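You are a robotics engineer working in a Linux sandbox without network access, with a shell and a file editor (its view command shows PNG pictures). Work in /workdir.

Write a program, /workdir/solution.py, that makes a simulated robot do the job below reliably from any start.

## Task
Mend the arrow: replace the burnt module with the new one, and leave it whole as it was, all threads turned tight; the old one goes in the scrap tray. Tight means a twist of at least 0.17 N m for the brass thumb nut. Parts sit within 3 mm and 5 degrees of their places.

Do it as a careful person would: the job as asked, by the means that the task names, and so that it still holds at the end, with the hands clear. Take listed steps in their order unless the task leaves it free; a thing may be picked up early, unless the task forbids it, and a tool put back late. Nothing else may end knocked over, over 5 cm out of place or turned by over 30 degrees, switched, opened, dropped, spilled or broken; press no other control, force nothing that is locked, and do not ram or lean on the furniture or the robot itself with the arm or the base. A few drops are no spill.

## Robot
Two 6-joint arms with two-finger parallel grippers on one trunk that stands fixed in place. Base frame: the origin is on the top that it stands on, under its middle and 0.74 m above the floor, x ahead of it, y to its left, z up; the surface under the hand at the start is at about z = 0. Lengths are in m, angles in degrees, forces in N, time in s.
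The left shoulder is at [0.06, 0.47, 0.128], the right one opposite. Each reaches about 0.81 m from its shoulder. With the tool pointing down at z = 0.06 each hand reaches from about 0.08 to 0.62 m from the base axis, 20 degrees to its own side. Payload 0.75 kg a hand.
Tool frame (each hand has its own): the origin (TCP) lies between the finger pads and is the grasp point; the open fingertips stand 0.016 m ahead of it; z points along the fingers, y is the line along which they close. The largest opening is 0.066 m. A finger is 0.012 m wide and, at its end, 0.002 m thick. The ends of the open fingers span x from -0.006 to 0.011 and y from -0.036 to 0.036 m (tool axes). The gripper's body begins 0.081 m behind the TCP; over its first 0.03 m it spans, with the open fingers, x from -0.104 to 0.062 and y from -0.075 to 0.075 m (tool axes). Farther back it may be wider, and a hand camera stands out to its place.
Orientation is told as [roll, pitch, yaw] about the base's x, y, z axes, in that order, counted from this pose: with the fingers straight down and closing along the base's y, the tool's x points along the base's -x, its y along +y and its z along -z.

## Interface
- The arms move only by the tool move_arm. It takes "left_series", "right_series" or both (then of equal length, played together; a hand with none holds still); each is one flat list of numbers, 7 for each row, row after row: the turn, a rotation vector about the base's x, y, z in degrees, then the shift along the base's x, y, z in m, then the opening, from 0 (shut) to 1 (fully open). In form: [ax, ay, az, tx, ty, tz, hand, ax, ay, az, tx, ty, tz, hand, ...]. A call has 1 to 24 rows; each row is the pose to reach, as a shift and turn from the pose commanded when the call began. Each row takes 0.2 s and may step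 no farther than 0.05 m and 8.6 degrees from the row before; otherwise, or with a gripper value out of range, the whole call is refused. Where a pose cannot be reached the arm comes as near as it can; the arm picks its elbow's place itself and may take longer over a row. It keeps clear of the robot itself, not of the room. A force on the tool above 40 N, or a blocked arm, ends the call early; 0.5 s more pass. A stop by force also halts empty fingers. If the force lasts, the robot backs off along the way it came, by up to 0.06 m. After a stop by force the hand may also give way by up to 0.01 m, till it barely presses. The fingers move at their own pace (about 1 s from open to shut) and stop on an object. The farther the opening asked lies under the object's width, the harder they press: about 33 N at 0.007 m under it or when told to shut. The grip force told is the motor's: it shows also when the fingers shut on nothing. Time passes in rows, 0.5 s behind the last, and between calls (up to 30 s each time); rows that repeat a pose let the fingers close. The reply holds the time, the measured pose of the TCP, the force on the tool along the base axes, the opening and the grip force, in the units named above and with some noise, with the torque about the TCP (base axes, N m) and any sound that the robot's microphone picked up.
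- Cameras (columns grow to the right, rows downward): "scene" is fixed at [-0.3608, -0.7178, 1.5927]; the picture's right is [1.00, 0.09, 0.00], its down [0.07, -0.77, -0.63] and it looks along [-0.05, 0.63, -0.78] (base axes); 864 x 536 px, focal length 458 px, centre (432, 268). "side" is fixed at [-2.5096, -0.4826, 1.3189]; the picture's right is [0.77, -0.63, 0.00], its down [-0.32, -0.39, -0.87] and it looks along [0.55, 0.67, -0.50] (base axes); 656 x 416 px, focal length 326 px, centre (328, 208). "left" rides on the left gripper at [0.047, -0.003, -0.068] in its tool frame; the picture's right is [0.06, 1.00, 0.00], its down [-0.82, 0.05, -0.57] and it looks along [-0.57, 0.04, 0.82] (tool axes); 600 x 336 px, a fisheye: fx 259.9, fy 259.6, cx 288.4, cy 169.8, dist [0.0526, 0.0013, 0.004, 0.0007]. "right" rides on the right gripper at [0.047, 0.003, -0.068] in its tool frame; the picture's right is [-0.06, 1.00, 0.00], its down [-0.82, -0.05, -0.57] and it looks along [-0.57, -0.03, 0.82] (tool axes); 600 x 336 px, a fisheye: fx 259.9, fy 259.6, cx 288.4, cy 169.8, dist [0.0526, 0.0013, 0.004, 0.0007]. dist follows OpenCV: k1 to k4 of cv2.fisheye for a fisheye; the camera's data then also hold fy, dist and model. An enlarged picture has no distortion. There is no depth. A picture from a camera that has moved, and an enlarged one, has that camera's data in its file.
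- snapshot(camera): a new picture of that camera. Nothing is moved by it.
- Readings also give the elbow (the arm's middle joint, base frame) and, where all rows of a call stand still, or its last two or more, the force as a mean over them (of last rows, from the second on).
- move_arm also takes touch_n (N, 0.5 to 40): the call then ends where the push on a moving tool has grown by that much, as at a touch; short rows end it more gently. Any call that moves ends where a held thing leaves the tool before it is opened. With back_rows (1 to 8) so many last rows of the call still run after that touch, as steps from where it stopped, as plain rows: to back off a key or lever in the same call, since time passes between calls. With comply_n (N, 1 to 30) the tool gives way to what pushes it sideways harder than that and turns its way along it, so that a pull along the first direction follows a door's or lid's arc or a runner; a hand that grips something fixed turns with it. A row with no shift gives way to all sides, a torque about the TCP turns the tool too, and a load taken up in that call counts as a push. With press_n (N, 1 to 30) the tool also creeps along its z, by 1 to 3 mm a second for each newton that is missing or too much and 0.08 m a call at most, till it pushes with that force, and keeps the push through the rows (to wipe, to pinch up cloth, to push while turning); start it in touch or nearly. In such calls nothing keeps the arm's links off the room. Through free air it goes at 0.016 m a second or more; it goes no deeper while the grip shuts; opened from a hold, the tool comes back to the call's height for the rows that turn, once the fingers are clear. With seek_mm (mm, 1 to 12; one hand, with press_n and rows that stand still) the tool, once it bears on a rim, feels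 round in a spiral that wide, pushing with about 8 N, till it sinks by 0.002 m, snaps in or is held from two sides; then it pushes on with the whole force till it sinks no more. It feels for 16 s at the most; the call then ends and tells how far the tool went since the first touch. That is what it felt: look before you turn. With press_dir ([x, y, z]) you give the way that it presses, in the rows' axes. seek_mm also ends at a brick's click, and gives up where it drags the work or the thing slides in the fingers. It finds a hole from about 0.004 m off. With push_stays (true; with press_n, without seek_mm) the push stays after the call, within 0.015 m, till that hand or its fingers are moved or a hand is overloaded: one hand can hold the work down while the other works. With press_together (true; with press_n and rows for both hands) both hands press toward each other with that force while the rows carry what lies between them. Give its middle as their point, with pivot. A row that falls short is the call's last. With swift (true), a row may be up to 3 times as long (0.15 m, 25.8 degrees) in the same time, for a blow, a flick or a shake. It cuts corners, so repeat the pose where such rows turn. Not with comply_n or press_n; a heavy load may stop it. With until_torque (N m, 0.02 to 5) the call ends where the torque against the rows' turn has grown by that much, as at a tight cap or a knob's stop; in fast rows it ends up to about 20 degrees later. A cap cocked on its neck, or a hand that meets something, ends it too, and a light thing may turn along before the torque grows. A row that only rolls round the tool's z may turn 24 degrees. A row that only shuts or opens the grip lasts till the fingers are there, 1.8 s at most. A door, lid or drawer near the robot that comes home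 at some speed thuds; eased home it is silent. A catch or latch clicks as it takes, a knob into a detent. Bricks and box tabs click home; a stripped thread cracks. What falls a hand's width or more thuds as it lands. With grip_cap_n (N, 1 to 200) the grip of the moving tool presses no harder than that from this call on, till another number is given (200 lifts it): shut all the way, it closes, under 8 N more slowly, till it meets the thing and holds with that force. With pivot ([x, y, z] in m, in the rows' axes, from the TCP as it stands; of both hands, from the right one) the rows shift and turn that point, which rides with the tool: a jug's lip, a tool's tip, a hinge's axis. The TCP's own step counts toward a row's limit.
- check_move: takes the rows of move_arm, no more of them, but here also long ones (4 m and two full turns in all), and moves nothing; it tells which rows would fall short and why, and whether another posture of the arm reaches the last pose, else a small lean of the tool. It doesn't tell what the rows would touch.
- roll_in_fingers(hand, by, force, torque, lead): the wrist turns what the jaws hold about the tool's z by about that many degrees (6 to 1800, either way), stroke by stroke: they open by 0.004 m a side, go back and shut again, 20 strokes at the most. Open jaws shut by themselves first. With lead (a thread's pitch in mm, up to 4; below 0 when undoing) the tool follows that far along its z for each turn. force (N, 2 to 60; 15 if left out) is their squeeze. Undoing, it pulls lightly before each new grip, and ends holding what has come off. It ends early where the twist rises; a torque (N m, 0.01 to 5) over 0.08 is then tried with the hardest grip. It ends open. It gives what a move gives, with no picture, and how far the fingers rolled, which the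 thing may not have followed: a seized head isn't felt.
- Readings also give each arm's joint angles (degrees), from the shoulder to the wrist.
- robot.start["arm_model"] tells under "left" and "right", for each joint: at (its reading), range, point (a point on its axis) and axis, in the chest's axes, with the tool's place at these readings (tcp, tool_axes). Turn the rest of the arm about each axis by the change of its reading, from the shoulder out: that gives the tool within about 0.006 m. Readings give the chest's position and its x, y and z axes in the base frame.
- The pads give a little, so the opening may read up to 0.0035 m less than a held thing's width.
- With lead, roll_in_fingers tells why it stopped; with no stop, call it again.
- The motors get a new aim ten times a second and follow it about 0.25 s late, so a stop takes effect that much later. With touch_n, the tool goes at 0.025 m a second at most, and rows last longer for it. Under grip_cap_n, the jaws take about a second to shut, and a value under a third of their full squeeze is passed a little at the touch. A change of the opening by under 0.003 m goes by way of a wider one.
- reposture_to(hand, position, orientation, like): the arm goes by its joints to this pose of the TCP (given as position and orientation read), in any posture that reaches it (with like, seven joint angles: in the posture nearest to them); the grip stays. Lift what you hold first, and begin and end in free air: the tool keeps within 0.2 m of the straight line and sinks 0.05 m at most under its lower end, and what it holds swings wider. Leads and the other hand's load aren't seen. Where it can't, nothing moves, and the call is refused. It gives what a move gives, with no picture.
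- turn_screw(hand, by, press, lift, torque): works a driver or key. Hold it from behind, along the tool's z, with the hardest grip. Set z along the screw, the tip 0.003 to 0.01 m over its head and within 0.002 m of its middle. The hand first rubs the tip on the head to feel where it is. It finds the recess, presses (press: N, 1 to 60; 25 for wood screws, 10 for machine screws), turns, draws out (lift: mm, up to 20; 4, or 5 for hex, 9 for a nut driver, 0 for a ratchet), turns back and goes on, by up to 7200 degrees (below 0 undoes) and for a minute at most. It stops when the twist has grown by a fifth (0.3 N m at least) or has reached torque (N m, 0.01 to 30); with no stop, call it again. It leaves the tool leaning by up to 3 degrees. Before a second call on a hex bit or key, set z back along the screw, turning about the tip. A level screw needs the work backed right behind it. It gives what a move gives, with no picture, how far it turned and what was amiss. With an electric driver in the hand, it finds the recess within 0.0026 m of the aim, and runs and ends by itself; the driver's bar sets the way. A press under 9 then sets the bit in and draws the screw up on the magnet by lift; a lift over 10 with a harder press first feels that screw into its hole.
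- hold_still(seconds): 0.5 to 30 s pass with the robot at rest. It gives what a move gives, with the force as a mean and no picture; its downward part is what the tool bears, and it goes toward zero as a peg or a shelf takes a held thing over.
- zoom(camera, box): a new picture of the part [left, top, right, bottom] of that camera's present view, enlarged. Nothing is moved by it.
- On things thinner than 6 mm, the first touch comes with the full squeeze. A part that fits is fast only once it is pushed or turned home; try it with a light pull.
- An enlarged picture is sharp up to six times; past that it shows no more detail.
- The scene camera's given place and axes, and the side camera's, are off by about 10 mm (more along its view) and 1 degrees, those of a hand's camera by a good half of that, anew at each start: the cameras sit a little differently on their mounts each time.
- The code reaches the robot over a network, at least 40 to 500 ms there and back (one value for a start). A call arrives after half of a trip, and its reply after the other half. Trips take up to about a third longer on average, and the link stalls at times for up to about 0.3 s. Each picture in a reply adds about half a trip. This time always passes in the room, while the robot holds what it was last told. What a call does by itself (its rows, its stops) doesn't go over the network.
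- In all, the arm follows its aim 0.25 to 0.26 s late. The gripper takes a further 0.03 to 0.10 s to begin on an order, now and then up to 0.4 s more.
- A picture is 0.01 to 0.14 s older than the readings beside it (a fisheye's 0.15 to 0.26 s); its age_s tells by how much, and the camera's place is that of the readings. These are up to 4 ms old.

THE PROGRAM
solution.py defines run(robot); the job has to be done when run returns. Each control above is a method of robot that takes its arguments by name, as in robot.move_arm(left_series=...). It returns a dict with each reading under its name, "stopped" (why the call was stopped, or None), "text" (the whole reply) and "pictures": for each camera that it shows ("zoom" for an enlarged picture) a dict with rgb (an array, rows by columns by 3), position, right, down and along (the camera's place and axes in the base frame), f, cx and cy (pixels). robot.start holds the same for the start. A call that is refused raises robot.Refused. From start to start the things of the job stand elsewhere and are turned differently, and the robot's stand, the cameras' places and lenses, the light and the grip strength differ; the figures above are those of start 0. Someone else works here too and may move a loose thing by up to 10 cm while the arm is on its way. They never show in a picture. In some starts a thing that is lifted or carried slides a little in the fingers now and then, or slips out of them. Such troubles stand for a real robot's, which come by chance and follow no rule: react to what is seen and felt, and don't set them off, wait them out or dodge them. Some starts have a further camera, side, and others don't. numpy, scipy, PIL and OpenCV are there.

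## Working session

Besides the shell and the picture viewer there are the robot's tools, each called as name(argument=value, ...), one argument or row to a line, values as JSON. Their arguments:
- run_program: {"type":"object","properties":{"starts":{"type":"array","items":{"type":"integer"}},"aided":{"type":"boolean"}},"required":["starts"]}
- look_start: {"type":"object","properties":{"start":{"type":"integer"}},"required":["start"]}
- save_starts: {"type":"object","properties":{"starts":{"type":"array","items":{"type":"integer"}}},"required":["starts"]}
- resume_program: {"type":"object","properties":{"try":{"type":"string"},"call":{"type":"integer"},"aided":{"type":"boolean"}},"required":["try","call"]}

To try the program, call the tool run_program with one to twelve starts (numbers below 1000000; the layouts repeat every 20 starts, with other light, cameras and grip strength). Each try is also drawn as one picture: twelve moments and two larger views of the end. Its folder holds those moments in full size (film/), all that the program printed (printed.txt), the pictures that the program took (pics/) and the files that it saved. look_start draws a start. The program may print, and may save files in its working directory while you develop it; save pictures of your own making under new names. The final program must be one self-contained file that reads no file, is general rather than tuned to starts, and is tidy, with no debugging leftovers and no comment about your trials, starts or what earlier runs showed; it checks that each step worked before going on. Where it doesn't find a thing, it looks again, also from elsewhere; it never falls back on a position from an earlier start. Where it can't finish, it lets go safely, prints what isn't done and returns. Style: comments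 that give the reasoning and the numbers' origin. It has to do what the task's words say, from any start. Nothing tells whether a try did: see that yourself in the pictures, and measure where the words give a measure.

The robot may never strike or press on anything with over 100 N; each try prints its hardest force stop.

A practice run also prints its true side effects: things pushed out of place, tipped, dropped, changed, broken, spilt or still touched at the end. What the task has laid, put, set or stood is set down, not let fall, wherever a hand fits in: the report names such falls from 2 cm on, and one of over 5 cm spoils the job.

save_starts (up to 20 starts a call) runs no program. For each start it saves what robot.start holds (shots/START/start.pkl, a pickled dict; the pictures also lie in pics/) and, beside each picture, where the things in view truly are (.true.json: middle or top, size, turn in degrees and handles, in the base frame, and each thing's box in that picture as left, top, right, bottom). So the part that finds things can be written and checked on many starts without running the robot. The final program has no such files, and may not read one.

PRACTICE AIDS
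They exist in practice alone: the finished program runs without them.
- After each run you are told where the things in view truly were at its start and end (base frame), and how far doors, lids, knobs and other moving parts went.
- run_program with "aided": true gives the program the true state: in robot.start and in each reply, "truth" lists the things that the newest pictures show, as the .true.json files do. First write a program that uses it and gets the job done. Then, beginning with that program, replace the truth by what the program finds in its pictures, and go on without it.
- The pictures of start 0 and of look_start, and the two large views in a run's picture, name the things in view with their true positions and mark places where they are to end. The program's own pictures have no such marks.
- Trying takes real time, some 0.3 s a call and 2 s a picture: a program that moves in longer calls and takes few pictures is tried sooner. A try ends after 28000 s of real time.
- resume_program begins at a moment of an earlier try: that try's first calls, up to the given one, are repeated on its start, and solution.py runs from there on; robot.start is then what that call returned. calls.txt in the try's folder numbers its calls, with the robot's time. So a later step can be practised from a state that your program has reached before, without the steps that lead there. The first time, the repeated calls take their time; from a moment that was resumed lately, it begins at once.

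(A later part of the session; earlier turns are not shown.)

```bash
cd /workdir/dev; cat d_arm.py; cat mk.sh; cat devwrap.py
```

```text
# ---------------------------------------------------------------- the arms

JOINTS = [0, 1, 3, 4, 5, 6]     # the third of the seven listed joints is a dummy
# Measured in slow sweeps: a joint only starts to move once its command leads by this much ...
DEAD_BAND = np.array([0.25, 0.6, 0.25, 0.06, 0.03, 0.2]) * DEG
# ... and beyond that its motor pushes with so many N m for each radian of lead.
STIFFNESS = np.array([100, 190, 240, 100, 100, 11.0])
# The links as arm_model gives them; the upper arm is cranked at the elbow.
UPPER_ARM, FOREARM, HAND, CRANK = 0.3058, 0.3, 0.1997, 11.2 * DEG
FULL_OPENING = 66 * MM
SPREAD = 20 * MM                # open fingers stand this much wider than what they take
TIPS = shift(z=16 * MM)         # the fingertips in the tool's frame
ROLL = np.eye(6)[5]             # the joint that rolls the tool


class Arm:
    """One arm, moved in true poses. The joints' zero errors (`offset`) and the camera's place on
    the hand (`mount`) are measured at the start. `lead` is how far each joint's command is ahead
    of the joint; moves take up the friction's dead band by it, so that small steps come out true.
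    `load` is the thing in its fingers, and `held` that thing's pose in the tool's frame."""

    def __init__(self, robot, side, sounds):
        self.robot, self.side, self.sounds = robot, side, sounds
        model = robot.start['arm_model'][side]
        chest = frame(orthonormal(robot.start['chest axes']), robot.start['chest position'])
        self.at = np.array(model['at'])[JOINTS] * DEG
        self.range = np.array(model['range'])[JOINTS] * DEG
        self.points = apply(chest, np.array(model['point'])[JOINTS])
        self.axes = np.array([chest[:3, :3] @ model['axis'][j] / norm(model['axis'][j]) for j in JOINTS])
        self.home = chest @ frame(orthonormal(model['tool_axes']), model['tcp'])
        self.shoulder = self.points[1]
        self.offset, self.lead, self.grip = np.zeros(6), np.zeros(6), 1.0
        self.other = self.load = self.held = self.width = self.white = None
        self.calibrated = self.pressing = self.adrift = False
        self.q = self.at
        self.read(robot.start)
        self.command = self.joints_for(frame(DOWN[:3, :3], self.pose[:3, 3]), self.q)
        self.mount = inverse(self.pose) @ View(robot.start['pictures'][side]).pose

    def kinematics(self, q):
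        """The tool's pose at these joint angles, and its Jacobian."""
        pose, axes, points = np.eye(4), [], []
        for axis, point, turn in zip(self.axes, self.points,
                                     Rotation.from_rotvec(self.axes * (q - self.at)[:, None]).as_matrix()):
            axes.append(pose[:3, :3] @ axis)
            points.append(apply(pose, point))
            pose = pose @ frame(turn, point - turn @ point)
        pose = pose @ self.home
        return pose, np.hstack([np.cross(axes, pose[:3, 3] - np.array(points)), axes]).T

    def joints_for(self, pose, q):
        for _ in range(40):
            now, jacobian = self.kinematics(q)
            miss = gap(pose, now)
            if abs(miss).max() < 1e-6:
                return q
            step = np.linalg.solve(jacobian.T @ jacobian + 1e-6 * np.eye(6), jacobian.T @ miss)
            q = q + step / max(1.0, abs(step).max() / 0.35)
        return None

    def posture(self, pose):
        """The joint readings that put the tool at a true pose, elbow up, or None if there are none.
        A nearly straight elbow (under 20 degrees) moves the tool too coarsely to count."""
        x, y, z = apply(pose, [0, 0, -HAND]) - self.shoulder
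        bend = (x * x + y * y + z * z - UPPER_ARM ** 2 - FOREARM ** 2) / (2 * UPPER_ARM * FOREARM)
        if abs(bend) >= 1:
            return None
        pan, bend = np.arctan2(y, x), np.arccos(bend)
        lift = np.arctan2(np.hypot(x, y), z) - np.arctan2(FOREARM * np.sin(bend), UPPER_ARM + FOREARM * np.cos(bend))
        hand = (inverse(spin(z=pan) @ spin(y=lift + bend)) @ pose)[:3, :3]
        twist = wrap(2 * np.arctan2(hand[1, 2], hand[0, 2])) / 2
        hand = spin(z=-twist)[:3, :3] @ hand
        pitch, roll, way = np.arctan2(hand[0, 2], hand[2, 2]), np.arctan2(hand[1, 0], hand[1, 1]), self.axes[0, 2]
        q = self.joints_for(pose, np.array([way * pan, lift - CRANK, bend + CRANK, way * twist, pitch, way * roll]))
        if q is None:
            return None
        q = wrap(q - self.offset)
        fits = (q > self.range[:, 0] + 4 * DEG).all() and (q < self.range[:, 1] - 4 * DEG).all()
        return q if fits and q[2] > 20 * DEG else None

    def pose_at(self, q):
        return self.kinematics(q + self.offset)[0]

    @property
    def pose(self):
        return self.pose_at(self.q)

    def read(self, reply):
        angles = np.array(reply[self.side + '_joint angles'])[JOINTS] * DEG
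        finer = self.joints_for(read_pose(reply, self.side), angles)     # the pose has more digits
        self.q = finer if finer is not None and abs(finer - angles).max() < 0.5 * DEG else angles
        self.opening = reply[self.side + '_opening']
        self.force, self.torque = (np.array(reply[self.side + name]) for name in ('_wrist_force', '_wrist_torque'))
        if self.load:
            self.load.pose = self.pose @ self.held

    def call(self, control, **arguments):
        try:
            reply = getattr(self.robot, control)(**arguments)
        except self.robot.Refused as refusal:
            raise Trouble(f'{control} was refused: {refusal}') from refusal
        if reply.get('heard'):
            self.sounds.append(str(reply['heard']))
        if self.side + '_opening' in reply:
            self.read(reply)
            self.other.read(reply)
        return reply

    def look(self, box=None):
        if box is None:
            view = View(self.call('snapshot', camera=self.side)['pictures'][self.side], self.white)
        else:
            view = View(self.call('zoom', camera=self.side, box=box)['pictures']['zoom'], self.white)
        view.arm, view.q, view.pose = self, self.q, self.pose @ self.mount
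        view.doubt = amounts(2, 2, 1.5, 0.4, 0.4, 0.4) if self.calibrated else amounts(12, 12, 12, 3.5, 3.5, 3.5)
        mask_fingers(view, self.mount, self.opening)
        return view

    def send(self, targets, **options):
        """Play joint targets as rows; tells if the twist asked for ended them. Rows count from the
        commanded pose, so that is kept track of; it lies off the readings by the joints' lead and
        by a sag that changes slowly."""
        sag = self.command - self.q - self.lead
        ends, targets = [self.q + self.lead] + list(targets), []
        for a, b in zip(ends, ends[1:]):        # a row may go 0.05 m and 8.6 degrees, a pure roll 24
            d = gap(self.kinematics(b + sag)[0], self.kinematics(a + sag)[0])
            turn = max(norm(d[3:]), abs(b - a).max()) / (7.5 * DEG if abs(b - a)[:5].max() > 1e-9 else 21 * DEG)
            count = int(max(norm(d[:3]) / 0.045, turn)) + 1
            targets += [a + (b - a) * k / count for k in range(1, count + 1)]
        for first in range(0, len(targets), 24):
            origin, rows = self.kinematics(self.command)[0], []
            for q in targets[first:first + 24]:
                d = gap(self.kinematics(q + sag)[0], origin)
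                rows += [float(v) for v in (*(d[3:] / DEG), *d[:3], self.grip)]
            series = {self.side + '_series': rows}
            if self.other.pressing:             # a hand without rows would stop pressing
                series[self.other.side + '_series'] = [0, 0, 0, 0, 0, 0, self.other.grip] * (len(rows) // 7)
            stopped = self.call('move_arm', **series, **options)['stopped'] or ''
            if stopped:
                q, self.adrift, self.other.adrift = self.q, True, True
            self.command, self.lead = q + sag, q - self.q
            if self.load and (self.opening < self.width - 5 * MM or 'held thing' in stopped):
                thing, self.load = self.load, None
                raise Trouble(f'the {thing.name} slipped out of the fingers')
            if 'torque' in stopped:
                return True
            if stopped:
                raise Trouble(stopped)
        return False

    def anchor(self):
        """A stop leaves the command unknown by a degree or two, and a roll would then wobble.
        Sending the arm to a pose makes it known again. It sags by up to 8 mm, so the pose is that much higher."""
        pose = shift(z=8 * MM) @ self.kinematics(self.q)[0]
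        if self.adrift and (q := self.joints_for(pose, self.q)) is not None:
            turn = Rotation.from_matrix(pose[:3, :3] @ DOWN[:3, :3].T).as_euler('xyz', degrees=True)
            with suppress(Trouble):
                self.call('reposture_to', hand=self.side, position=pose[:3, 3].tolist(), orientation=turn.tolist(),
                          like=np.insert(q / DEG, 2, 0).tolist())
                self.command, self.lead, self.adrift = q, np.zeros(6), False

    def ease(self):
        """Take the command back to within the dead band, so that the arm pushes on nothing."""
        self.pressing = False
        if (abs(self.lead) > 1.01 * DEAD_BAND).any():
            self.send([self.q + self.lead * 0.5] + [self.q + np.clip(self.lead, -DEAD_BAND, DEAD_BAND)] * 2)
            self.lead = np.clip(self.lead, -DEAD_BAND, DEAD_BAND)

    def led(self, path):
        """Targets for a path of joint readings: each joint's command leads by its dead band in
        the direction in which it is going."""
        lead, targets = np.clip(self.lead, -DEAD_BAND, DEAD_BAND), []
        for last, q in zip([self.q] + path, path):
            lead = np.clip(lead + 20 * (q - last), -DEAD_BAND, DEAD_BAND)
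            targets.append(q + lead)
        return targets

    def follow(self, path, wait=2):
        """Go through joint readings in free air."""
        start, targets = self.q, self.led(path)
        self.send(targets + targets[-1:] * wait)
        if apart(self.pose, self.pose_at(path[-1])) > (30 if self.calibrated else 50) * MM:
            self.adrift = True
            raise Unreached(f'the {self.side} hand fell short of its goal')
        # A joint that has been dragged along lags by its dead band; the rest is the arm's sag.
        lead = targets[-1] - path[-1]
        dragged = (abs(self.q - start) > 0.12 * DEG) & (abs(lead) > 0.99 * DEAD_BAND) & ((self.q - start) * lead > 0)
        self.lead = np.where(dragged, lead, np.clip(self.lead, -DEAD_BAND, DEAD_BAND))

    def line(self, start, goal, step):
        """Joint readings that take the tool's origin along a straight line. The wrist's joints turn
        evenly on the way, so they stay within their ranges and off the stretched wrist."""
        end = self.posture(goal)
        if end is None:
            raise Unreached(f'the {self.side} hand does not reach {goal[:3, 3].round(3).tolist()}')
        a, b = self.pose_at(start)[:3, 3], goal[:3, 3]
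        count = int(max(norm(b - a) / step, abs(end - start).max() / (7 * DEG))) + 1
        path = []
        for k in range(1, count + 1):
            q = start + (end - start) * k / count
            for _ in range(4):
                pose, jacobian = self.kinematics(q + self.offset)
                q[:3] += np.linalg.solve(jacobian[:3, :3], a + (b - a) * k / count - pose[:3, 3])
            path.append(q)
        return path

    def move(self, goal, step=6 * MM):
        self.follow(self.line(self.q, goal, step))

    def rise(self, height, step=6 * MM):
        self.move(shift(z=height) @ self.pose, step)

    def settle(self, goal, within=0.7 * MM, height=1.5 * MM, point=TIPS):
        """Correct small misses until the readings put a point of the tool at its goal. The big joints
        stick and slip by 1 to 2 mm, so the last of a sideways miss is taken out by leaning the wrist."""
        for _ in range(10):
            miss = gap(goal @ point, self.pose @ point)
            upright = norm(miss[3:5]) < 1.2 * DEG
            if upright and norm(miss[:2]) < within and abs(miss[2]) < height and abs(miss[5]) < 0.7 * DEG:
                return
            if not upright or norm(miss[:2]) > 3.5 * MM:
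                self.move(goal, 3 * MM)
                continue
            pose, jacobian = self.kinematics(self.q + self.offset)
            jacobian[:3] += np.cross(jacobian[3:].T, pose[:3, :3] @ point[:3, 3]).T
            change = np.linalg.solve(jacobian, np.eye(6)[2] * miss[2] * 0.8 * (abs(miss[2]) > height))
            left = miss - jacobian @ change
            change[3:] += np.linalg.solve(jacobian[[0, 1, 5], 3:], left[[0, 1, 5]] * 0.85)
            self.follow([self.q + change], wait=1)

    def set_down(self, depth):
        """Lower the tool until it bears on something that is expected `depth` below it. The arm is
        soft, about 1 N for each mm, so a command a few mm too deep makes a gentle contact."""
        start, reached = self.pose, self.q
        for beyond in (4, 7, 10, 13, 16):
            goal = shift(z=-depth - beyond * MM) @ start
            path = self.line(reached, goal, 2 * MM)
            targets = self.led(path)
            self.send(targets + targets[-1:] * 2)
            reached = path[-1]
            if self.pose[2, 3] - goal[2, 3] > 3 * MM:
                break

    def press(self, force):
        """Push downward with about that many newtons (upward, if below zero) from where the tool is."""
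        torques = self.kinematics(self.q + self.offset)[1][2] * -force
        push = torques / STIFFNESS + DEAD_BAND * np.clip(torques / 0.3, -1, 1)
        self.send(list(np.linspace(self.q + self.lead, self.q + push, 4)[1:]) + [self.q + push])

    def roll(self, angle, step=20 * DEG, **options):
        """Turn the last joint alone by that angle, whatever the others are pushing with."""
        start, count = self.q + self.lead, int(abs(angle) / step) + 1
        return self.send([start + ROLL * angle * min(k / count, 1) for k in range(1, count + 2)], **options)

    def set_grip(self, opening, force=200):
        """Open or shut the fingers where they are; that takes about a second."""
        self.grip = min(1.0, opening / FULL_OPENING)
        if opening:
            self.load = None
        self.send([self.q + self.lead] * 6, grip_cap_n=force)

    def let_go(self):
        self.ease()
        self.set_grip(self.width + SPREAD)
#!/bin/bash
# mk.sh "cfg" [extra.py]   |   mk.sh final
cd /workdir/dev
if [ "$1" = final ]; then cat a_base.py b_vision.py c_things.py d_arm.py e_job.py f_steps.py > ../solution.py
else (cat a_base.py b_vision.py c_things.py d_arm.py e_job.py f_steps.py $2; sed "s/^#CFG/$1/" devwrap.py) > ../solution.py; fi
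python3 -m py_compile ../solution.py && wc -l ../solution.py


# ======== dev only
import pickle as _pk, time as _tm, traceback as _tb, sys as _sys
np.set_printoptions(suppress=True,linewidth=220,precision=2)
U=np.array([1000]*3+[57.3]*3)
RESUME=None; UNTIL=99; VERBOSE=1; REPLAY=None; CHAOS=None
#CFG
class Logged:
    def __init__(s,robot):
        s._r=robot; s.start=robot.start; s.Refused=robot.Refused; s.log=[('start',{},s._pack(robot.start))]; s.views=[]; s.old=[]
        if REPLAY:
            import re
            first=int(re.search(r'\[(\d+)\] CHECKPOINT %d'%RESUME[1],open(f'/workdir/runs/{RESUME[0]}/trace.txt').read()).group(1))
            L=_pk.load(open(f'/workdir/runs/{RESUME[0]}/log.pkl','rb')); s.log=L[:first+1]; s.old=L[first+1:REPLAY+1]
    def _pack(s,r):
        o={k:v for k,v in r.items() if k!='pictures'}
        o['pictures']={c:{k:(cv2.imencode('.png',v)[1] if k=='rgb' else v) for k,v in p.items()} for c,p in r.get('pictures',{}).items() if c not in('scene','side')}
        return o
    def __getattr__(s,n):
        f=getattr(s._r,n)
        def g(**kw):
            if s.old:
                on,ok,r=s.old.pop(0); assert on==n,(on,n)
                assert all(np.allclose(ok[k],kw[k],atol=2e-4) for k in ok if 'series' in k),'replay differs'
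                r=dict(r,pictures={c:{k:(cv2.imdecode(v,1) if k=='rgb' else v) for k,v in p.items()} for c,p in r['pictures'].items()})
            else: r=f(**kw)
            s.log.append((n,kw,s._pack(r)))
            if r.get('stopped'): P('  STOP',r['stopped'])
            if r.get('heard'): P('  HEARD',r['heard'])
            return r
        return g
_R=None
import builtins as _bi
_F=None
def P(*a): _bi.print(f'[{len(_R.log)-1}]',*a,file=_F,flush=True)
def print(*a): P(*a); _bi.print(*a)
def ps(T): return 'None' if T is None else f'({T[0,3]*1000:.1f},{T[1,3]*1000:.1f},{T[2,3]*1000:.1f},y{yaw_of(T)/DEG:.1f},t{np.degrees(np.arccos(np.clip(abs(T[2,2]),0,1))):.1f})'
def _wrap(cls,name,show):
    f=getattr(cls,name)
    def g(self,*a,**k):
        t=_tm.process_time(); r=f(self,*a,**k); m=show(self,r,*a,**k); t=_tm.process_time()-t
        if m: P(m,f'<{t:.0f}s>' if t>3 else '')
        return r
    setattr(cls,name,g)
def _fit(s,r,view,thing,guess,pivot,freedom):
    _R.views.append(dict(call=view.call,side=view.arm.side,pose=view.pose,mount=view.arm.mount,opening=view.opening,white=view.white,thing=thing.name,hooded=s.hood.seat is not None,attrs={k:v for k,v in thing.__dict__.items() if k in('look',)},guess=guess,fit=r.pose,share=r.share,count=r.count,doubt=view.doubt,pivot=pivot,freedom=freedom,hiders=[(p.pose,p.size) for p in s.parts if p is not thing and p.pose is not None]))
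    if r.share>.4 or VERBOSE>1: return f'  fit#{len(_R.views)-1} {thing.name} {r.share:.2f}/{r.count} {ps(r.pose)} d={gap(r.pose,guess)*U} s={np.sqrt(np.linalg.eigvalsh(r.covariance[:3,:3]).max())*1000:.1f}'
def _look(s,r,*a,**k): r.call=len(_R.log)-1; r.opening=s.opening
_wrap(Arm,'look',_look); _wrap(Bench,'fit',_fit)
_wrap(Bench,'travel',lambda s,r,arm,goal,*a,**k:f'travel {arm.side} {ps(goal@DOWN)} miss {gap(arm.pose,goal)*U} q {(arm.q/DEG).round()} sag {(arm.command-arm.q-arm.lead)/DEG}')
_wrap(Arm,'settle',lambda s,r,goal,*a,**k:f'  settle {gap(s.pose@TIPS,goal@TIPS)*U}')
_wrap(Arm,'set_down',lambda s,r,d:f'  set_down {d*1000:.1f} -> {ps(s.pose@DOWN)} F {s.force} load {ps(s.load.pose) if s.load else None}')
_wrap(Arm,'press',lambda s,r,f,*a,**k:f'  press {s.side} {f} -> {ps(s.pose@DOWN)} F {s.force} other {s.other.force}')
_wrap(Arm,'roll',lambda s,r,f,*a,**k:f'  roll {f/DEG:.0f} -> {ps(s.pose@DOWN)} J6 {s.q[5]/DEG:.1f} lead {s.lead[5]/DEG:.2f} F {s.force} T {s.torque} op {s.opening}' if s.load else None)
_wrap(Bench,'recover',lambda s,r:f'RECOVER {truth()}')
_wrap(Bench,'calibrate',lambda s,r,S:f'calib {s.left.offset/DEG} {s.right.offset/DEG} board {ps(s.board.pose)}')
_wrap(Bench,'mount_camera',lambda s,r,arm:f'mount {arm.mount[:3,3]*1000}')
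_wrap(Bench,'find',lambda s,r,t,*a,**k:f'FOUND {t.name} {ps(t.pose)} back {np.interp(t.pose[1,3],MAP_Y,s.back):.3f}')
_wrap(Bench,'see_load',lambda s,r,v:f'  held {r} {gap(inverse(DOWN)@v.arm.held,np.eye(4))[:3]*1000} tilt {np.degrees(np.arccos(abs(v.arm.held[2,2]))):.1f}')
_wrap(Job,'grip',lambda s,r,arm,t,*a,**k:f'GRIP {t.name} {arm.side} {arm.opening} {ps(arm.pose@DOWN)}')
_wrap(Job,'plan',lambda s,r,t,pl,*a,**k:f'plan {t.name} {len(pl)} places -> '+(f'{r[0].side} {ps(r[1]@DOWN)}' if r else 'None'))
_wrap(Job,'plan_pull',lambda s,r,m:f'plan_pull {ps(r[0]@DOWN)} {r[0][:3,2]} hold {ps(r[1]@TIPS@DOWN)} {r[1][:3,2]}')
_wrap(Job,'off_seat',lambda s,r,v,t,*a:f'  off_seat {t.name} {None if r is None else r*U}')
_wrap(Job,'regrip_nut',lambda s,r,*a:f'  nut height {r*1000:.2f} board {ps(s.board.pose)}')
_wrap(Job,'over_seat',lambda s,r,arm,seat:f'  over_seat {None if r is None else r*U}')
_wrap(Job,'screw_down',lambda s,r,*a:f'TWIST {r:.2f}')
_wrap(Job,'stroke',lambda s,r:f'stroke {np.array(r)/DEG}')
_call=Arm.call; _budget={}; _STEP=None; _rng=None
def _chaos(self,control,**a):
    global _rng
    key=self.side+'_series'
    if CHAOS and control=='move_arm' and self.load and self.load.seat is None and key in a and not self.other.pressing:
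        _rng=_rng or np.random.default_rng(int(_R.start['pictures']['left']['rgb'].sum())+CHAOS.get('seed',0))
        tag=(_STEP,self.load.name); rows=np.array(a[key]).reshape(-1,7); far=np.linalg.norm(rows[-1,3:6])
        if far>.012 and rows[-1,6]==0 and _budget.setdefault(tag,CHAOS['n'])>0 and _rng.random()<CHAOS['p']*(1 if far>.05 else .5):
            _budget[tag]-=1
            k=_rng.integers(min(len(rows),19)); rows=np.vstack([rows,rows[-1:].repeat(5,0)])[:k+4]; rows[k:,6]=min(1,(self.opening+.010)/.066)
            _call(self,'move_arm',**{key:rows.ravel().tolist()}); P('CHAOS drop',self.load.name,ps(self.load.pose))
            r=dict(_call(self,'move_arm',**{key:[0,0,0,0,0,0,float(rows[-1,6])]*2})); self.opening=0; r['stopped']='the held thing left the tool'; self.grip=float(rows[-1,6]); return r
    return _call(self,control,**a)
Arm.call=_chaos
_THINGS=('board','tray','new','nut','hood','burnt')
def _state(j):
    name=lambda t: next((n for n in _THINGS if getattr(j,n) is t),None)
    return dict(job={k:v for k,v in j.__dict__.items() if k not in _THINGS+('robot','left','right','arms','parts','sounds')},things={n:{k:v for k,v in getattr(j,n).__dict__.items() if k!='hood'} for n in _THINGS},
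        arms=[({k:v for k,v in a.__dict__.items() if k not in('robot','other','load','sounds')},name(a.load)) for a in j.arms])
def _restore(robot,st):
    j=_Job.__new__(_Job); j.__dict__.update(st['job']); j.robot=robot; j.sounds=[]; j.back=j.back+np.zeros(len(MAP_Y))
    for n,c in zip(_THINGS,(Board,Tray,NewModule,Nut,Hood,BurntModule)): t=c.__new__(c); t.__dict__.update(st['things'][n]); setattr(j,n,t)
    j.board.hood=j.hood
    j.parts=[j.nut,j.hood,j.burnt,j.new]; arms=[]
    for d,l in st['arms']:
        a=Arm.__new__(Arm); a.__dict__.update(d); a.robot=robot; a.sounds=j.sounds; a.load=getattr(j,l) if l else None; arms.append(a)
    j.left,j.right=j.arms=tuple(arms); j.left.other,j.right.other=j.right,j.left
    return j
def truth():
    for n,k,r in _R.log[::-1]:
        if r.get('truth'): return [(t['name'][:9],t['centre'],t['yaw'],t['tilt']) for t in r['truth'] if 'centre' in t and 'neon' not in t['name'] and 'leaf' not in t['name']]
_Job=Job
def _mk(robot):
    return _restore(robot,_pk.load(open(f'/workdir/runs/{RESUME[0]}/step{RESUME[1]}.pkl','rb'))) if RESUME else _Job(robot)
def _step(i,f):
    def g(job):
        if RESUME and i<=RESUME[1] or i>UNTIL: return
        global _STEP; _STEP=i; P('=====',f.__name__)
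        try: f(job)
        except Exception: _tb.print_exc(file=_F); raise
        _pk.dump(_state(job),open(f'step{i}.pkl','wb')); P('CHECKPOINT',i,f.__name__,truth() or '')
    return g
_run=run
def run(robot):
    global _R,STEPS,Job,_F
    _F=open('trace.txt','w')
    _R=Logged(robot); S=STEPS; STEPS=[(_step(i,f),w) for i,(f,w) in enumerate(S)]; Job=_mk
    try: _run(_R)
    finally: Job=_Job; STEPS=S; _pk.dump(_R.log,open('log.pkl','wb')); _pk.dump(_R.views,open('fits.pkl','wb'))
```

```bash
cd /workdir/dev; cat c_things.py; diff <(cat a_base.py b_vision.py c_things.py d_arm.py e_job.py f_steps.py) final_a.py; cat t85.py
```

```text
# ---------------------------------------------------------------- the things

CELL = 2 * MM                               # of the maps of the bench
MAP_X = np.arange(-0.06, 0.62, CELL)        # all of the bench that the hands can work on
MAP_Y = np.arange(-0.50, 0.50, CELL)
MAP = grid(MAP_X, MAP_Y).reshape(len(MAP_X), len(MAP_Y), 2)


def from_above(view, height):
    """The picture's channels on a level plane, as maps over MAP_X and MAP_Y, and where it shows it."""
    pixels = view.pixels(grid(MAP_X, MAP_Y, [height])).reshape(len(MAP_X), len(MAP_Y), 2)
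    return [cv2.remap(c, pixels.astype(np.float32), None, cv2.INTER_LINEAR) for c in view.channels], view.shows(pixels)


def oblong(width, length, x=0.0, y=0.0):
    return np.array([(-1, -1), (1, -1), (1, 1), (-1, 1)]) * [width / 2, length / 2] + [x, y]


def patch(size):
    """The pattern of a plain patch with other colours round it, as weighted polygons."""
    return [(oblong(*size[:2] + 30 * MM), -0.25), (oblong(*size[:2] + 6 * MM), 0), (oblong(*size[:2]), 1)]


def matches(layers, yaws, count):
    """The best places and turns for a pattern. layers: pairs of a map and the polygons sought in it."""
    half = int(max(np.linalg.norm(corners, axis=1).max() for _, shapes in layers for corners, _ in shapes) / CELL) + 1
    best = np.full(layers[0][0].shape, -np.inf, np.float32)
    turn = np.zeros_like(best)
    for yaw in yaws:
        score = 0
        for values, shapes in layers:
            tile = np.zeros((2 * half + 1,) * 2, np.float32)
            for corners, weight in shapes:
                cells = apply(spin(z=yaw), np.pad(corners, ((0, 0), (0, 1))))[:, 1::-1] / CELL + half
                cv2.fillPoly(tile, [np.round(cells * 16).astype(np.int32)], float(weight), shift=4)
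            score = score + cv2.filter2D(values, -1, tile / np.maximum(tile, 0).sum(), borderType=cv2.BORDER_CONSTANT)
        turn[score > best] = yaw
        best = np.maximum(best, score)
    found = []
    while len(found) < count and best.max() / len(layers) > 0.15:
        i, j = np.unravel_index(best.argmax(), best.shape)
        found.append(flat(MAP_X[i], MAP_Y[j], turn[i, j]))
        cv2.circle(best, (int(j), int(i)), half * 2 // 3, -np.inf, -1)
    return found


def turned_over(size):
    return shift(z=size[2]) @ spin(y=np.pi)


class Thing:
    """A part of the job. Its frame has its origin in the middle of its underside. `pose` is where it
    was last seen, and `seat` its place on the board while it sits there. All sizes were measured
    by fitting these models to pictures from several sides."""

    rests = [np.eye(4)]                 # the ways in which it can lie
    yaws = np.arange(0, 180, 10) * DEG  # the turns in which its pattern is sought
    least = 28                          # so many points of its outline have to be seen
    round, squeeze = False, 200         # if it may be gripped from any side; the grip's limit in N

    def __init__(self, seat=None):
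        self.seat, self.pose = seat, None

    @property
    def middle(self):
        return apply(self.pose, [0, 0, self.size[2] / 2])

    @property
    def upright(self):
        return self.pose[2, 2] > 0.75

    @property
    def top(self):
        """The way out of the face that is uppermost, in its own frame."""
        up = abs(self.pose[2, :3]).argmax()
        return np.eye(3)[up] * np.sign(self.pose[2, up])

    def under(self, point):
        return self.pose is not None and (abs(apply(inverse(self.pose), point)[:2]) < self.size[:2] / 2).all()

    def boxes(self):
        return [(self.pose, self.size)]

    def grasps(self, leans):
        """Tool poses in its frame, each with the width that it grips and a cost (a length)."""
        up, across = abs(self.top).argmax(), [i for i in range(3) if not self.top[i]]
        # The fingertips end 9 mm under its top, and well under the middle of what is round. They sink by
        # up to 3 mm as they grip, and even then have to stay over the socket's frame, which is 5 mm high.
        depth = 5 * MM if self.round else min(self.size[up] - 9 * MM, 12 * MM)
        x = np.eye(3)[across[0]]
        base = frame(np.c_[x, np.cross(self.top, x), self.top], [0, 0, self.size[2] / 2] - self.top * self.size / 2)
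        for lean, turn in product(leans, range(0, 360, 45 if self.round and up == 2 else 90)):
            width = self.size[across[turn % 180 == 0]]
            hand = spin(z=turn * DEG) @ spin(y=lean * DEG) @ DOWN
            pad, *corners = apply(hand, np.array([(0, 0, 9), (-3, 0, 16), (9, 0, 16)]) * MM)
            if width < 56 * MM:
                hand = base @ shift(-pad[0], -pad[1], depth - min(corner[2] for corner in corners)) @ hand
                yield hand, width, abs(lean) * 0.25 * MM + 0.2 * (width - min(self.size[across]))

    def guesses(self, view, where, rest):
        """Its poses, lying that way, where its colours and shape show in the picture, within the map `where`."""
        size = abs(rest[:3, :3] @ self.size)
        maps, seen = from_above(view, 0.7 * max(size[2], 0.024))
        layers = [(tint * (seen & where), shapes) for tint, shapes in self.pattern(maps, size)]
        lying = shift(z=size[2] / 2) @ rest @ shift(z=-self.size[2] / 2)
        return [place @ lying for place in matches(layers, self.yaws, 2)]

    def shows_top(self, view, pose, cosine):
        """If, at that pose, its top would face the camera at least so squarely."""
        eye = apply(inverse(pose), view.pose[:3, 3]) - [0, 0, self.size[2]]
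        return eye[2] > cosine * norm(eye)

    def faced(self, view):
        """Set the pose the right way round where the outline leaves that open. Tells if it could."""
        return True


class Board(Thing):
    """Its x runs from the arrow to the hood; the parts sit on it with the same axes."""

    name, size, yaws = 'sign', np.array([240, 132, 12]) * MM, np.arange(0, 360, 8) * DEG
    least = 55
    SOCKET, HOOD, NUT = shift(75 * MM, 15 * MM, 12 * MM), shift(75 * MM, 0, 12 * MM), shift(75 * MM, -25 * MM, 40 * MM)
    # The arrow's strokes: 8.4 mm wide and 16 mm high, with a half-round top.
    STROKES = np.array([[(-68, 18.1), (12, 18.1)], [(-68, -18.1), (12, -18.1)],
                        [(-112.6, 0), (-64.1, 47)], [(-112.6, 0), (-64.1, -47)]]) * MM

    def __init__(self, hood):
        super().__init__()
        self.hood = hood

    def boxes(self):
        """The plate, the socket's frame, the stud and the strokes."""
        boxes = [(np.eye(4), self.size), (self.SOCKET, np.array([31, 53, 5]) * MM),
                 (shift(*self.NUT[:2, 3]), np.array([6, 6, 47]) * MM)]
        boxes += [(flat(*(a + b) / 2, np.arctan2(*(b - a)[::-1])), np.array([norm(b - a) + 6 * MM, 9 * MM, 28 * MM]))
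                  for a, b in self.STROKES]
        return [(self.pose @ pose, size) for pose, size in boxes]

    def model(self, eye, by_colour=False):
        """The outlines of the arrow's strokes, of the socket's frame, and of the dark plate or of its bluish top."""
        up, socket, bars = np.array([0, 0, 1.0]), self.SOCKET[:3, 3], []
        for a, b in np.pad(self.STROKES, ((0, 0), (0, 0), (0, 1))):
            along = (b - a) / norm(b - a)
            section = [(np.cross(up, along) * 4.2 * np.cos(t) + up * z) * MM
                       for t in np.linspace(0, np.pi, 9) for z in (12, 24.1 + 4.2 * np.sin(t))]
            bars.append(bar_outline(eye, a + along * 12 * MM, b - along * 5 * MM, section, (YELLOW, -1, 0.15), 3 * MM))
        for out in np.array([(1, 0, 0), (-1, 0, 0), (0, 1, 0), (0, -1, 0)]):
            inner, half = abs(out) @ [12.4, 23.4, 0], np.cross(up, out) * (abs(out) @ [21, 10, 0]) * MM
            section = [(out * (inner + x) + up * z) * MM for x, z in ((0, 0), (3.1, 0), (3.1, 5), (2, 5), (0, 3.5))]
            bars.append(bar_outline(eye, socket - half, socket + half, section, (LIGHT, -1, 0.15), 3 * MM))
        bars = np.vstack(bars)
        foot, top = (rounded(*self.size[:2], 12 * MM, z) for z in (0, self.size[2]))
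        plate = (top, (BLUE, -1, 0.035)) if by_colour else (np.vstack([foot, top]), (LIGHT, 1, 0.13))
        rows = [outline(eye, *plate, 200), bars[bars[:, 2] > 14 * MM]]      # the bars' feet lie in shadow
        if self.hood.seat is not None and norm(eye - self.NUT[:3, 3]) < 0.15:
            # From near by, the plate may show two parallel sides and no more; the hood fixes the rest.
            rows.append(self.hood.model(eye - self.HOOD[:3, 3]) + np.pad(self.HOOD[:3, 3], (0, 9)))
        return np.vstack(rows)

    def pattern(self, maps, size):
        strokes = [(np.array([a + side, b + side, b - side, a - side]), 1) for a, b in self.STROKES
                   for side in [(b - a)[::-1] * [-1, 1] / norm(b - a) * 6 * MM]]
        plate = oblong(*size[:2])
        return [(cv2.GaussianBlur(ramp(maps[YELLOW], 0.12, 0.3), (0, 0), 1.5), [(plate, -0.15)] + strokes),
                (ramp(maps[LIGHT], 0.9, 0.6) - 0.5, [(plate * 1.25, -1), (plate, 1)])]

    def socket_covered(self, view):
        """If something hides one of the two brass contacts on the socket's floor."""
        spots = apply(self.pose @ self.SOCKET, grid([0], [-14 * MM, 14 * MM], [0])[:, None] + circle(2 * MM, 8))
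        return view.sample(YELLOW, view.pixels(spots)).max(1).min() < 0.12


class Tray(Thing):
    name, size, least, FLOOR = 'scrap tray', np.array([110, 90, 24]) * MM, 55, 4 * MM

    def boxes(self):
        """Its floor and its four walls."""
        boxes = [(self.pose, np.r_[self.size[:2], self.FLOOR])]
        for i, way in product((0, 1), (1, -1)):
            wall = np.where(np.arange(3) == i, 8 * MM, self.size)
            boxes.append((self.pose @ shift(*(self.size - wall) / 2 * way), wall))
        return boxes

    def model(self, eye):
        corners = [rounded(*self.size[:2] - narrower * MM, 10 * MM, z * MM)
                   for narrower, z in ((5, 0), (0, 21.5), (0, 24))]
        return outline(eye, np.vstack(corners), (RED, -1, 0.1), 120)

    def pattern(self, maps, size):
        return [(ramp(maps[RED], 0.1, 0.2), patch(size))]


class Hood(Thing):
    name, size, yaws = 'hood', np.array([48, 92, 28]) * MM, np.arange(0, 360, 10) * DEG
    least, squeeze = 60, 20         # it is hollow, so it is gripped lightly

    def model(self, eye):
        """Its top: the rim, the hole for the stud and the six slits. The top is bluer than the bench
        and lighter than the board, so the rim is sought in both channels."""
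        top = self.size[2]
        rim = rounded(*self.size[:2], 0.1 * MM, top, 2)
        rows = [outline(eye, rim, look, 50) for look in ((LIGHT, 0, 0.08), (BLUE, -1, 0.04))]
        rows.append(ring([0, -25 * MM, top], 4.2 * MM, (LIGHT, 1, 0.15), 16))
        for slit, way in product(range(6), (1, -1)):
            y = (3.35 + 6 * slit + way) * MM
            rows.append(edge([-12 * MM, y, top], [12 * MM, y, top], (0, way, 0), (LIGHT, 1, 0.15), 8 * MM))
        return np.vstack(rows)

    def pattern(self, maps, size):
        slits = cv2.morphologyEx(maps[LIGHT], cv2.MORPH_BLACKHAT, np.ones((3, 3)))
        slitted = [(oblong(*size[:2] - 8 * MM), -0.5), (oblong(28 * MM, 32 * MM, 0, 18 * MM), 1)]
        return [(ramp(maps[BLUE], 0.02, 0.08) * ramp(maps[LIGHT], 0.45, 0.65), patch(size)),
                (ramp(slits, 0.05, 0.15), slitted)]


class Nut(Thing):
    name, size, rests = 'thumb nut', np.array([24.6, 24.6, 14]) * MM, [np.eye(4), spin(y=np.pi / 2)]
    round, PITCH, THREAD = True, 1 * MM, 6.2 * MM       # it comes off the stud after rising that far

    def model(self, eye):
        """Its outline and the rim of its near face. The far end mirrors what it lies on, so it counts less."""
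        corners = [circle(r * MM, 32) + [0, 0, z * MM] for r, z in ((11.4, 0), (12.2, 0.8), (12.2, 13.2), (11.4, 14))]
        near = self.size[2] * (eye[2] > self.size[2] / 2)
        rows = outline(eye, np.vstack(corners), (YELLOW, -1, 0.1), 60)
        rows = rows[(abs(rows[:, 2] - near) < 10 * MM) | (np.arange(len(rows)) % 3 == 0)]
        return np.vstack([rows, ring([0, 0, near], 11.55 * MM, (LIGHT, 0, 0.04), 36)])

    def pattern(self, maps, size):
        return [(ramp(maps[YELLOW], 0.1, 0.2) * ramp(maps[RED], 0.0, 0.05), patch(size))]

    def faced(self, view):
        """It is a cap nut: only its underside has a hole, which is a third as light as the brass
        round it. Where no face shows, or glare hides the hole, the pose stays as it is."""
        over, spots = turned_over(self.size), grid(*[np.linspace(-2, 2, 9) * MM] * 2, [self.size[2]])
        for pose in (self.pose, self.pose @ over):
            inner, outer = (view.pixels(apply(pose, spots[:, None] + circle(radius * MM, 12))) for radius in (1.8, 5))
            if self.shows_top(view, pose, 0.6) and view.shows(outer).all():
                hole, brass = view.sample(LIGHT, inner), view.sample(LIGHT, outer)
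                if np.percentile(hole / np.maximum(brass, 0.05), 80, axis=1).min() < 0.5:
                    self.pose = pose @ over
                elif np.percentile(brass, 10) < 0.8:
                    self.pose = pose
        return True


class Module(Thing):
    size, rests = np.array([24, 46, 19]) * MM, [np.eye(4), spin(y=np.pi / 2), spin(x=np.pi / 2)]

    @property
    def corners(self):
        width, length, height = self.size
        return np.vstack([rounded(width - 2 * inset, length - 2 * inset, 1.4 * MM - inset, z, 3)
                          for inset, rise in np.array([(1.4, 0), (0.4, 0.4), (0, 1.4)]) * MM
                          for z in (rise, height - rise)])


class BurntModule(Module):
    name = 'burnt module'
    least = 42          # a shadow beside the hood has half of its outline
    # It has no colour of its own, so the look of its outline depends on what is behind it.
    ON_BENCH, ON_DARK, IN_TRAY = (LIGHT, 1, 0.06), (SOOT, -1, 0.15), (RED, 1, 0.06)
    look = ON_DARK

    def model(self, eye):
        return outline(eye, self.corners, self.look)

    def pattern(self, maps, size):
        return [(maps[SOOT], patch(size))]


class NewModule(Module):
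    name = 'new module'
    # "12 V" over "2 A", as strokes on its top (mm). The print reads upright from the module's -y end.
    PRINT = [[(-9.2, 7.7), (-7.3, 8.7), (-7.3, 2.9), (-9.3, 2.9), (-5.3, 2.9)], [(3.3, 8.8), (6.2, 2.7), (9, 8.8)],
             [(-4, 7.5), (-2.2, 8.6), (-0.5, 7.2), (-4, 2.9), (0, 2.9)], [(1, -7.5), (3.6, -1.3), (6.2, -7.5)],
             [(-6.6, -2.6), (-4.8, -1.5), (-3.1, -2.9), (-6.6, -7.2), (-2.6, -7.2)], [(2, -5.4), (5.2, -5.4)]]

    def model(self, eye):
        """Its outline. A side seen at a grazing angle is dull, so there the rim of the near face stands in."""
        corners, middle = self.corners, [0, 0, self.size[2] / 2]
        axis = (abs(eye - middle) - self.size / 2).argmax()
        near = corners[(eye - middle)[axis] * (corners - middle)[:, axis] > 0]
        rim, whole = (outline(eye, points, (BLUE, -1, 0.06)) for points in (near, corners))
        a, b = ((rows[:, :3] - eye) / np.linalg.norm(rows[:, :3] - eye, axis=1, keepdims=True) for rows in (rim, whole))
        close = a @ b.T > np.cos(0.03)
        return np.vstack([rim[close.any(1)], whole[~close.any(0)]])

    def pattern(self, maps, size):
        return [(ramp(maps[BLUE], 0.15, 0.3), patch(size))]

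    def faced(self, view):
        """The print on its top tells which way round it is."""
        scale, reach = 3 / MM, np.array([11.5, 11.5]) * MM
        ink = np.zeros((np.round(2 * reach * scale) + 1).astype(int), np.float32)
        for stroke in self.PRINT:
            cells = np.round((np.array(stroke)[:, ::-1] * MM + reach) * scale).astype(np.int32)
            cv2.polylines(ink, [cells], False, 1.0, 3)
        ink = cv2.GaussianBlur(ink, (0, 0), 1.2)[3:-3, 3:-3]
        points = grid(*[np.linspace(-r, r, n + 6) for r, n in zip(reach, ink.shape)], [self.size[2]])
        over = turned_over(self.size)
        for pose in (self.pose, self.pose @ over):
            pixels = view.pixels(apply(pose, points))
            if not self.shows_top(view, pose, 0.4) or view.shows(pixels).mean() < 0.8:
                continue
            blue = view.sample(BLUE, pixels).reshape(np.add(ink.shape, 6))
            pale = cv2.morphologyEx(blue, cv2.MORPH_BLACKHAT, np.ones((13, 13)))
            scores = [cv2.matchTemplate(pale, ink[::way, ::way].copy(), cv2.TM_CCOEFF_NORMED).max() for way in (1, -1)]
            if max(scores) > 0.45 and abs(scores[0] - scores[1]) > 0.12:
                self.pose = pose @ spin(z=np.pi * np.argmax(scores))
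                return True
            if np.percentile(blue, 5) > 0.15 and np.percentile(pale, 95) < 0.04:        # plain blue, and no glare
                self.pose = pose @ over
                return True
        return abs(self.pose[2, 2]) < 0.5       # on its side, it is tipped over and looked at again anyway
1909c1909,1912
<             self.lower_into(arm, free @ spin(z=yaw_of(self.nut_grasp(start) @ arm.held)), 16 * MM, 1 * MM)
---
>             for _ in range(3):      # the hand can stray on its way down, by more than the thread's lead-in takes up
>                 self.lower_into(arm, free @ spin(z=yaw_of(self.nut_grasp(start) @ arm.held)), 16 * MM, 1 * MM)
>                 if norm(gap(self.nut.pose, self.board.pose @ free)[:2]) < 1.5 * MM:
>                     break
exec(open('off.py').read())
import sys,re
for run in sys.argv[1:]:
    L=readlog(run); F=pickle.load(open(f'/workdir/runs/{run}/fits.pkl','rb')); seen=set()
    T=open(f'/workdir/runs/{run}/trace.txt').read()
    a=int(re.search(r'\[(\d+)\] CHECKPOINT 0',T).group(1))
    for i,f in enumerate(F):
        if f['thing']!='sign' or f['call'] in seen or f['share']<.7 or f['call']>a+4 or f['side']!='left': continue
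        seen.add(f['call']); v=fitview(L,f); eye=apply(inverse(f['fit']),v.pose[:3,3]); v.doubt=np.zeros(6)
        h=Hood(); seat=f['fit']@Board.HOOD
        g=locate([(v,h.model)],seat,seat,amounts(1,1,2,2,2,2),[(f['fit']@Board.NUT,Nut.size)])
        off=gap(inverse(f['fit'])@g.pose,Board.HOOD)
        print(run[-3:],f['call'],(eye*1000).round(),f"{f['share']:.2f} {g.share:.2f}/{g.count}",off*U,'corner %.1f'%(1000*(off[2]+abs(off[3:5])@h.size[1::-1]/2)),flush=True)
```

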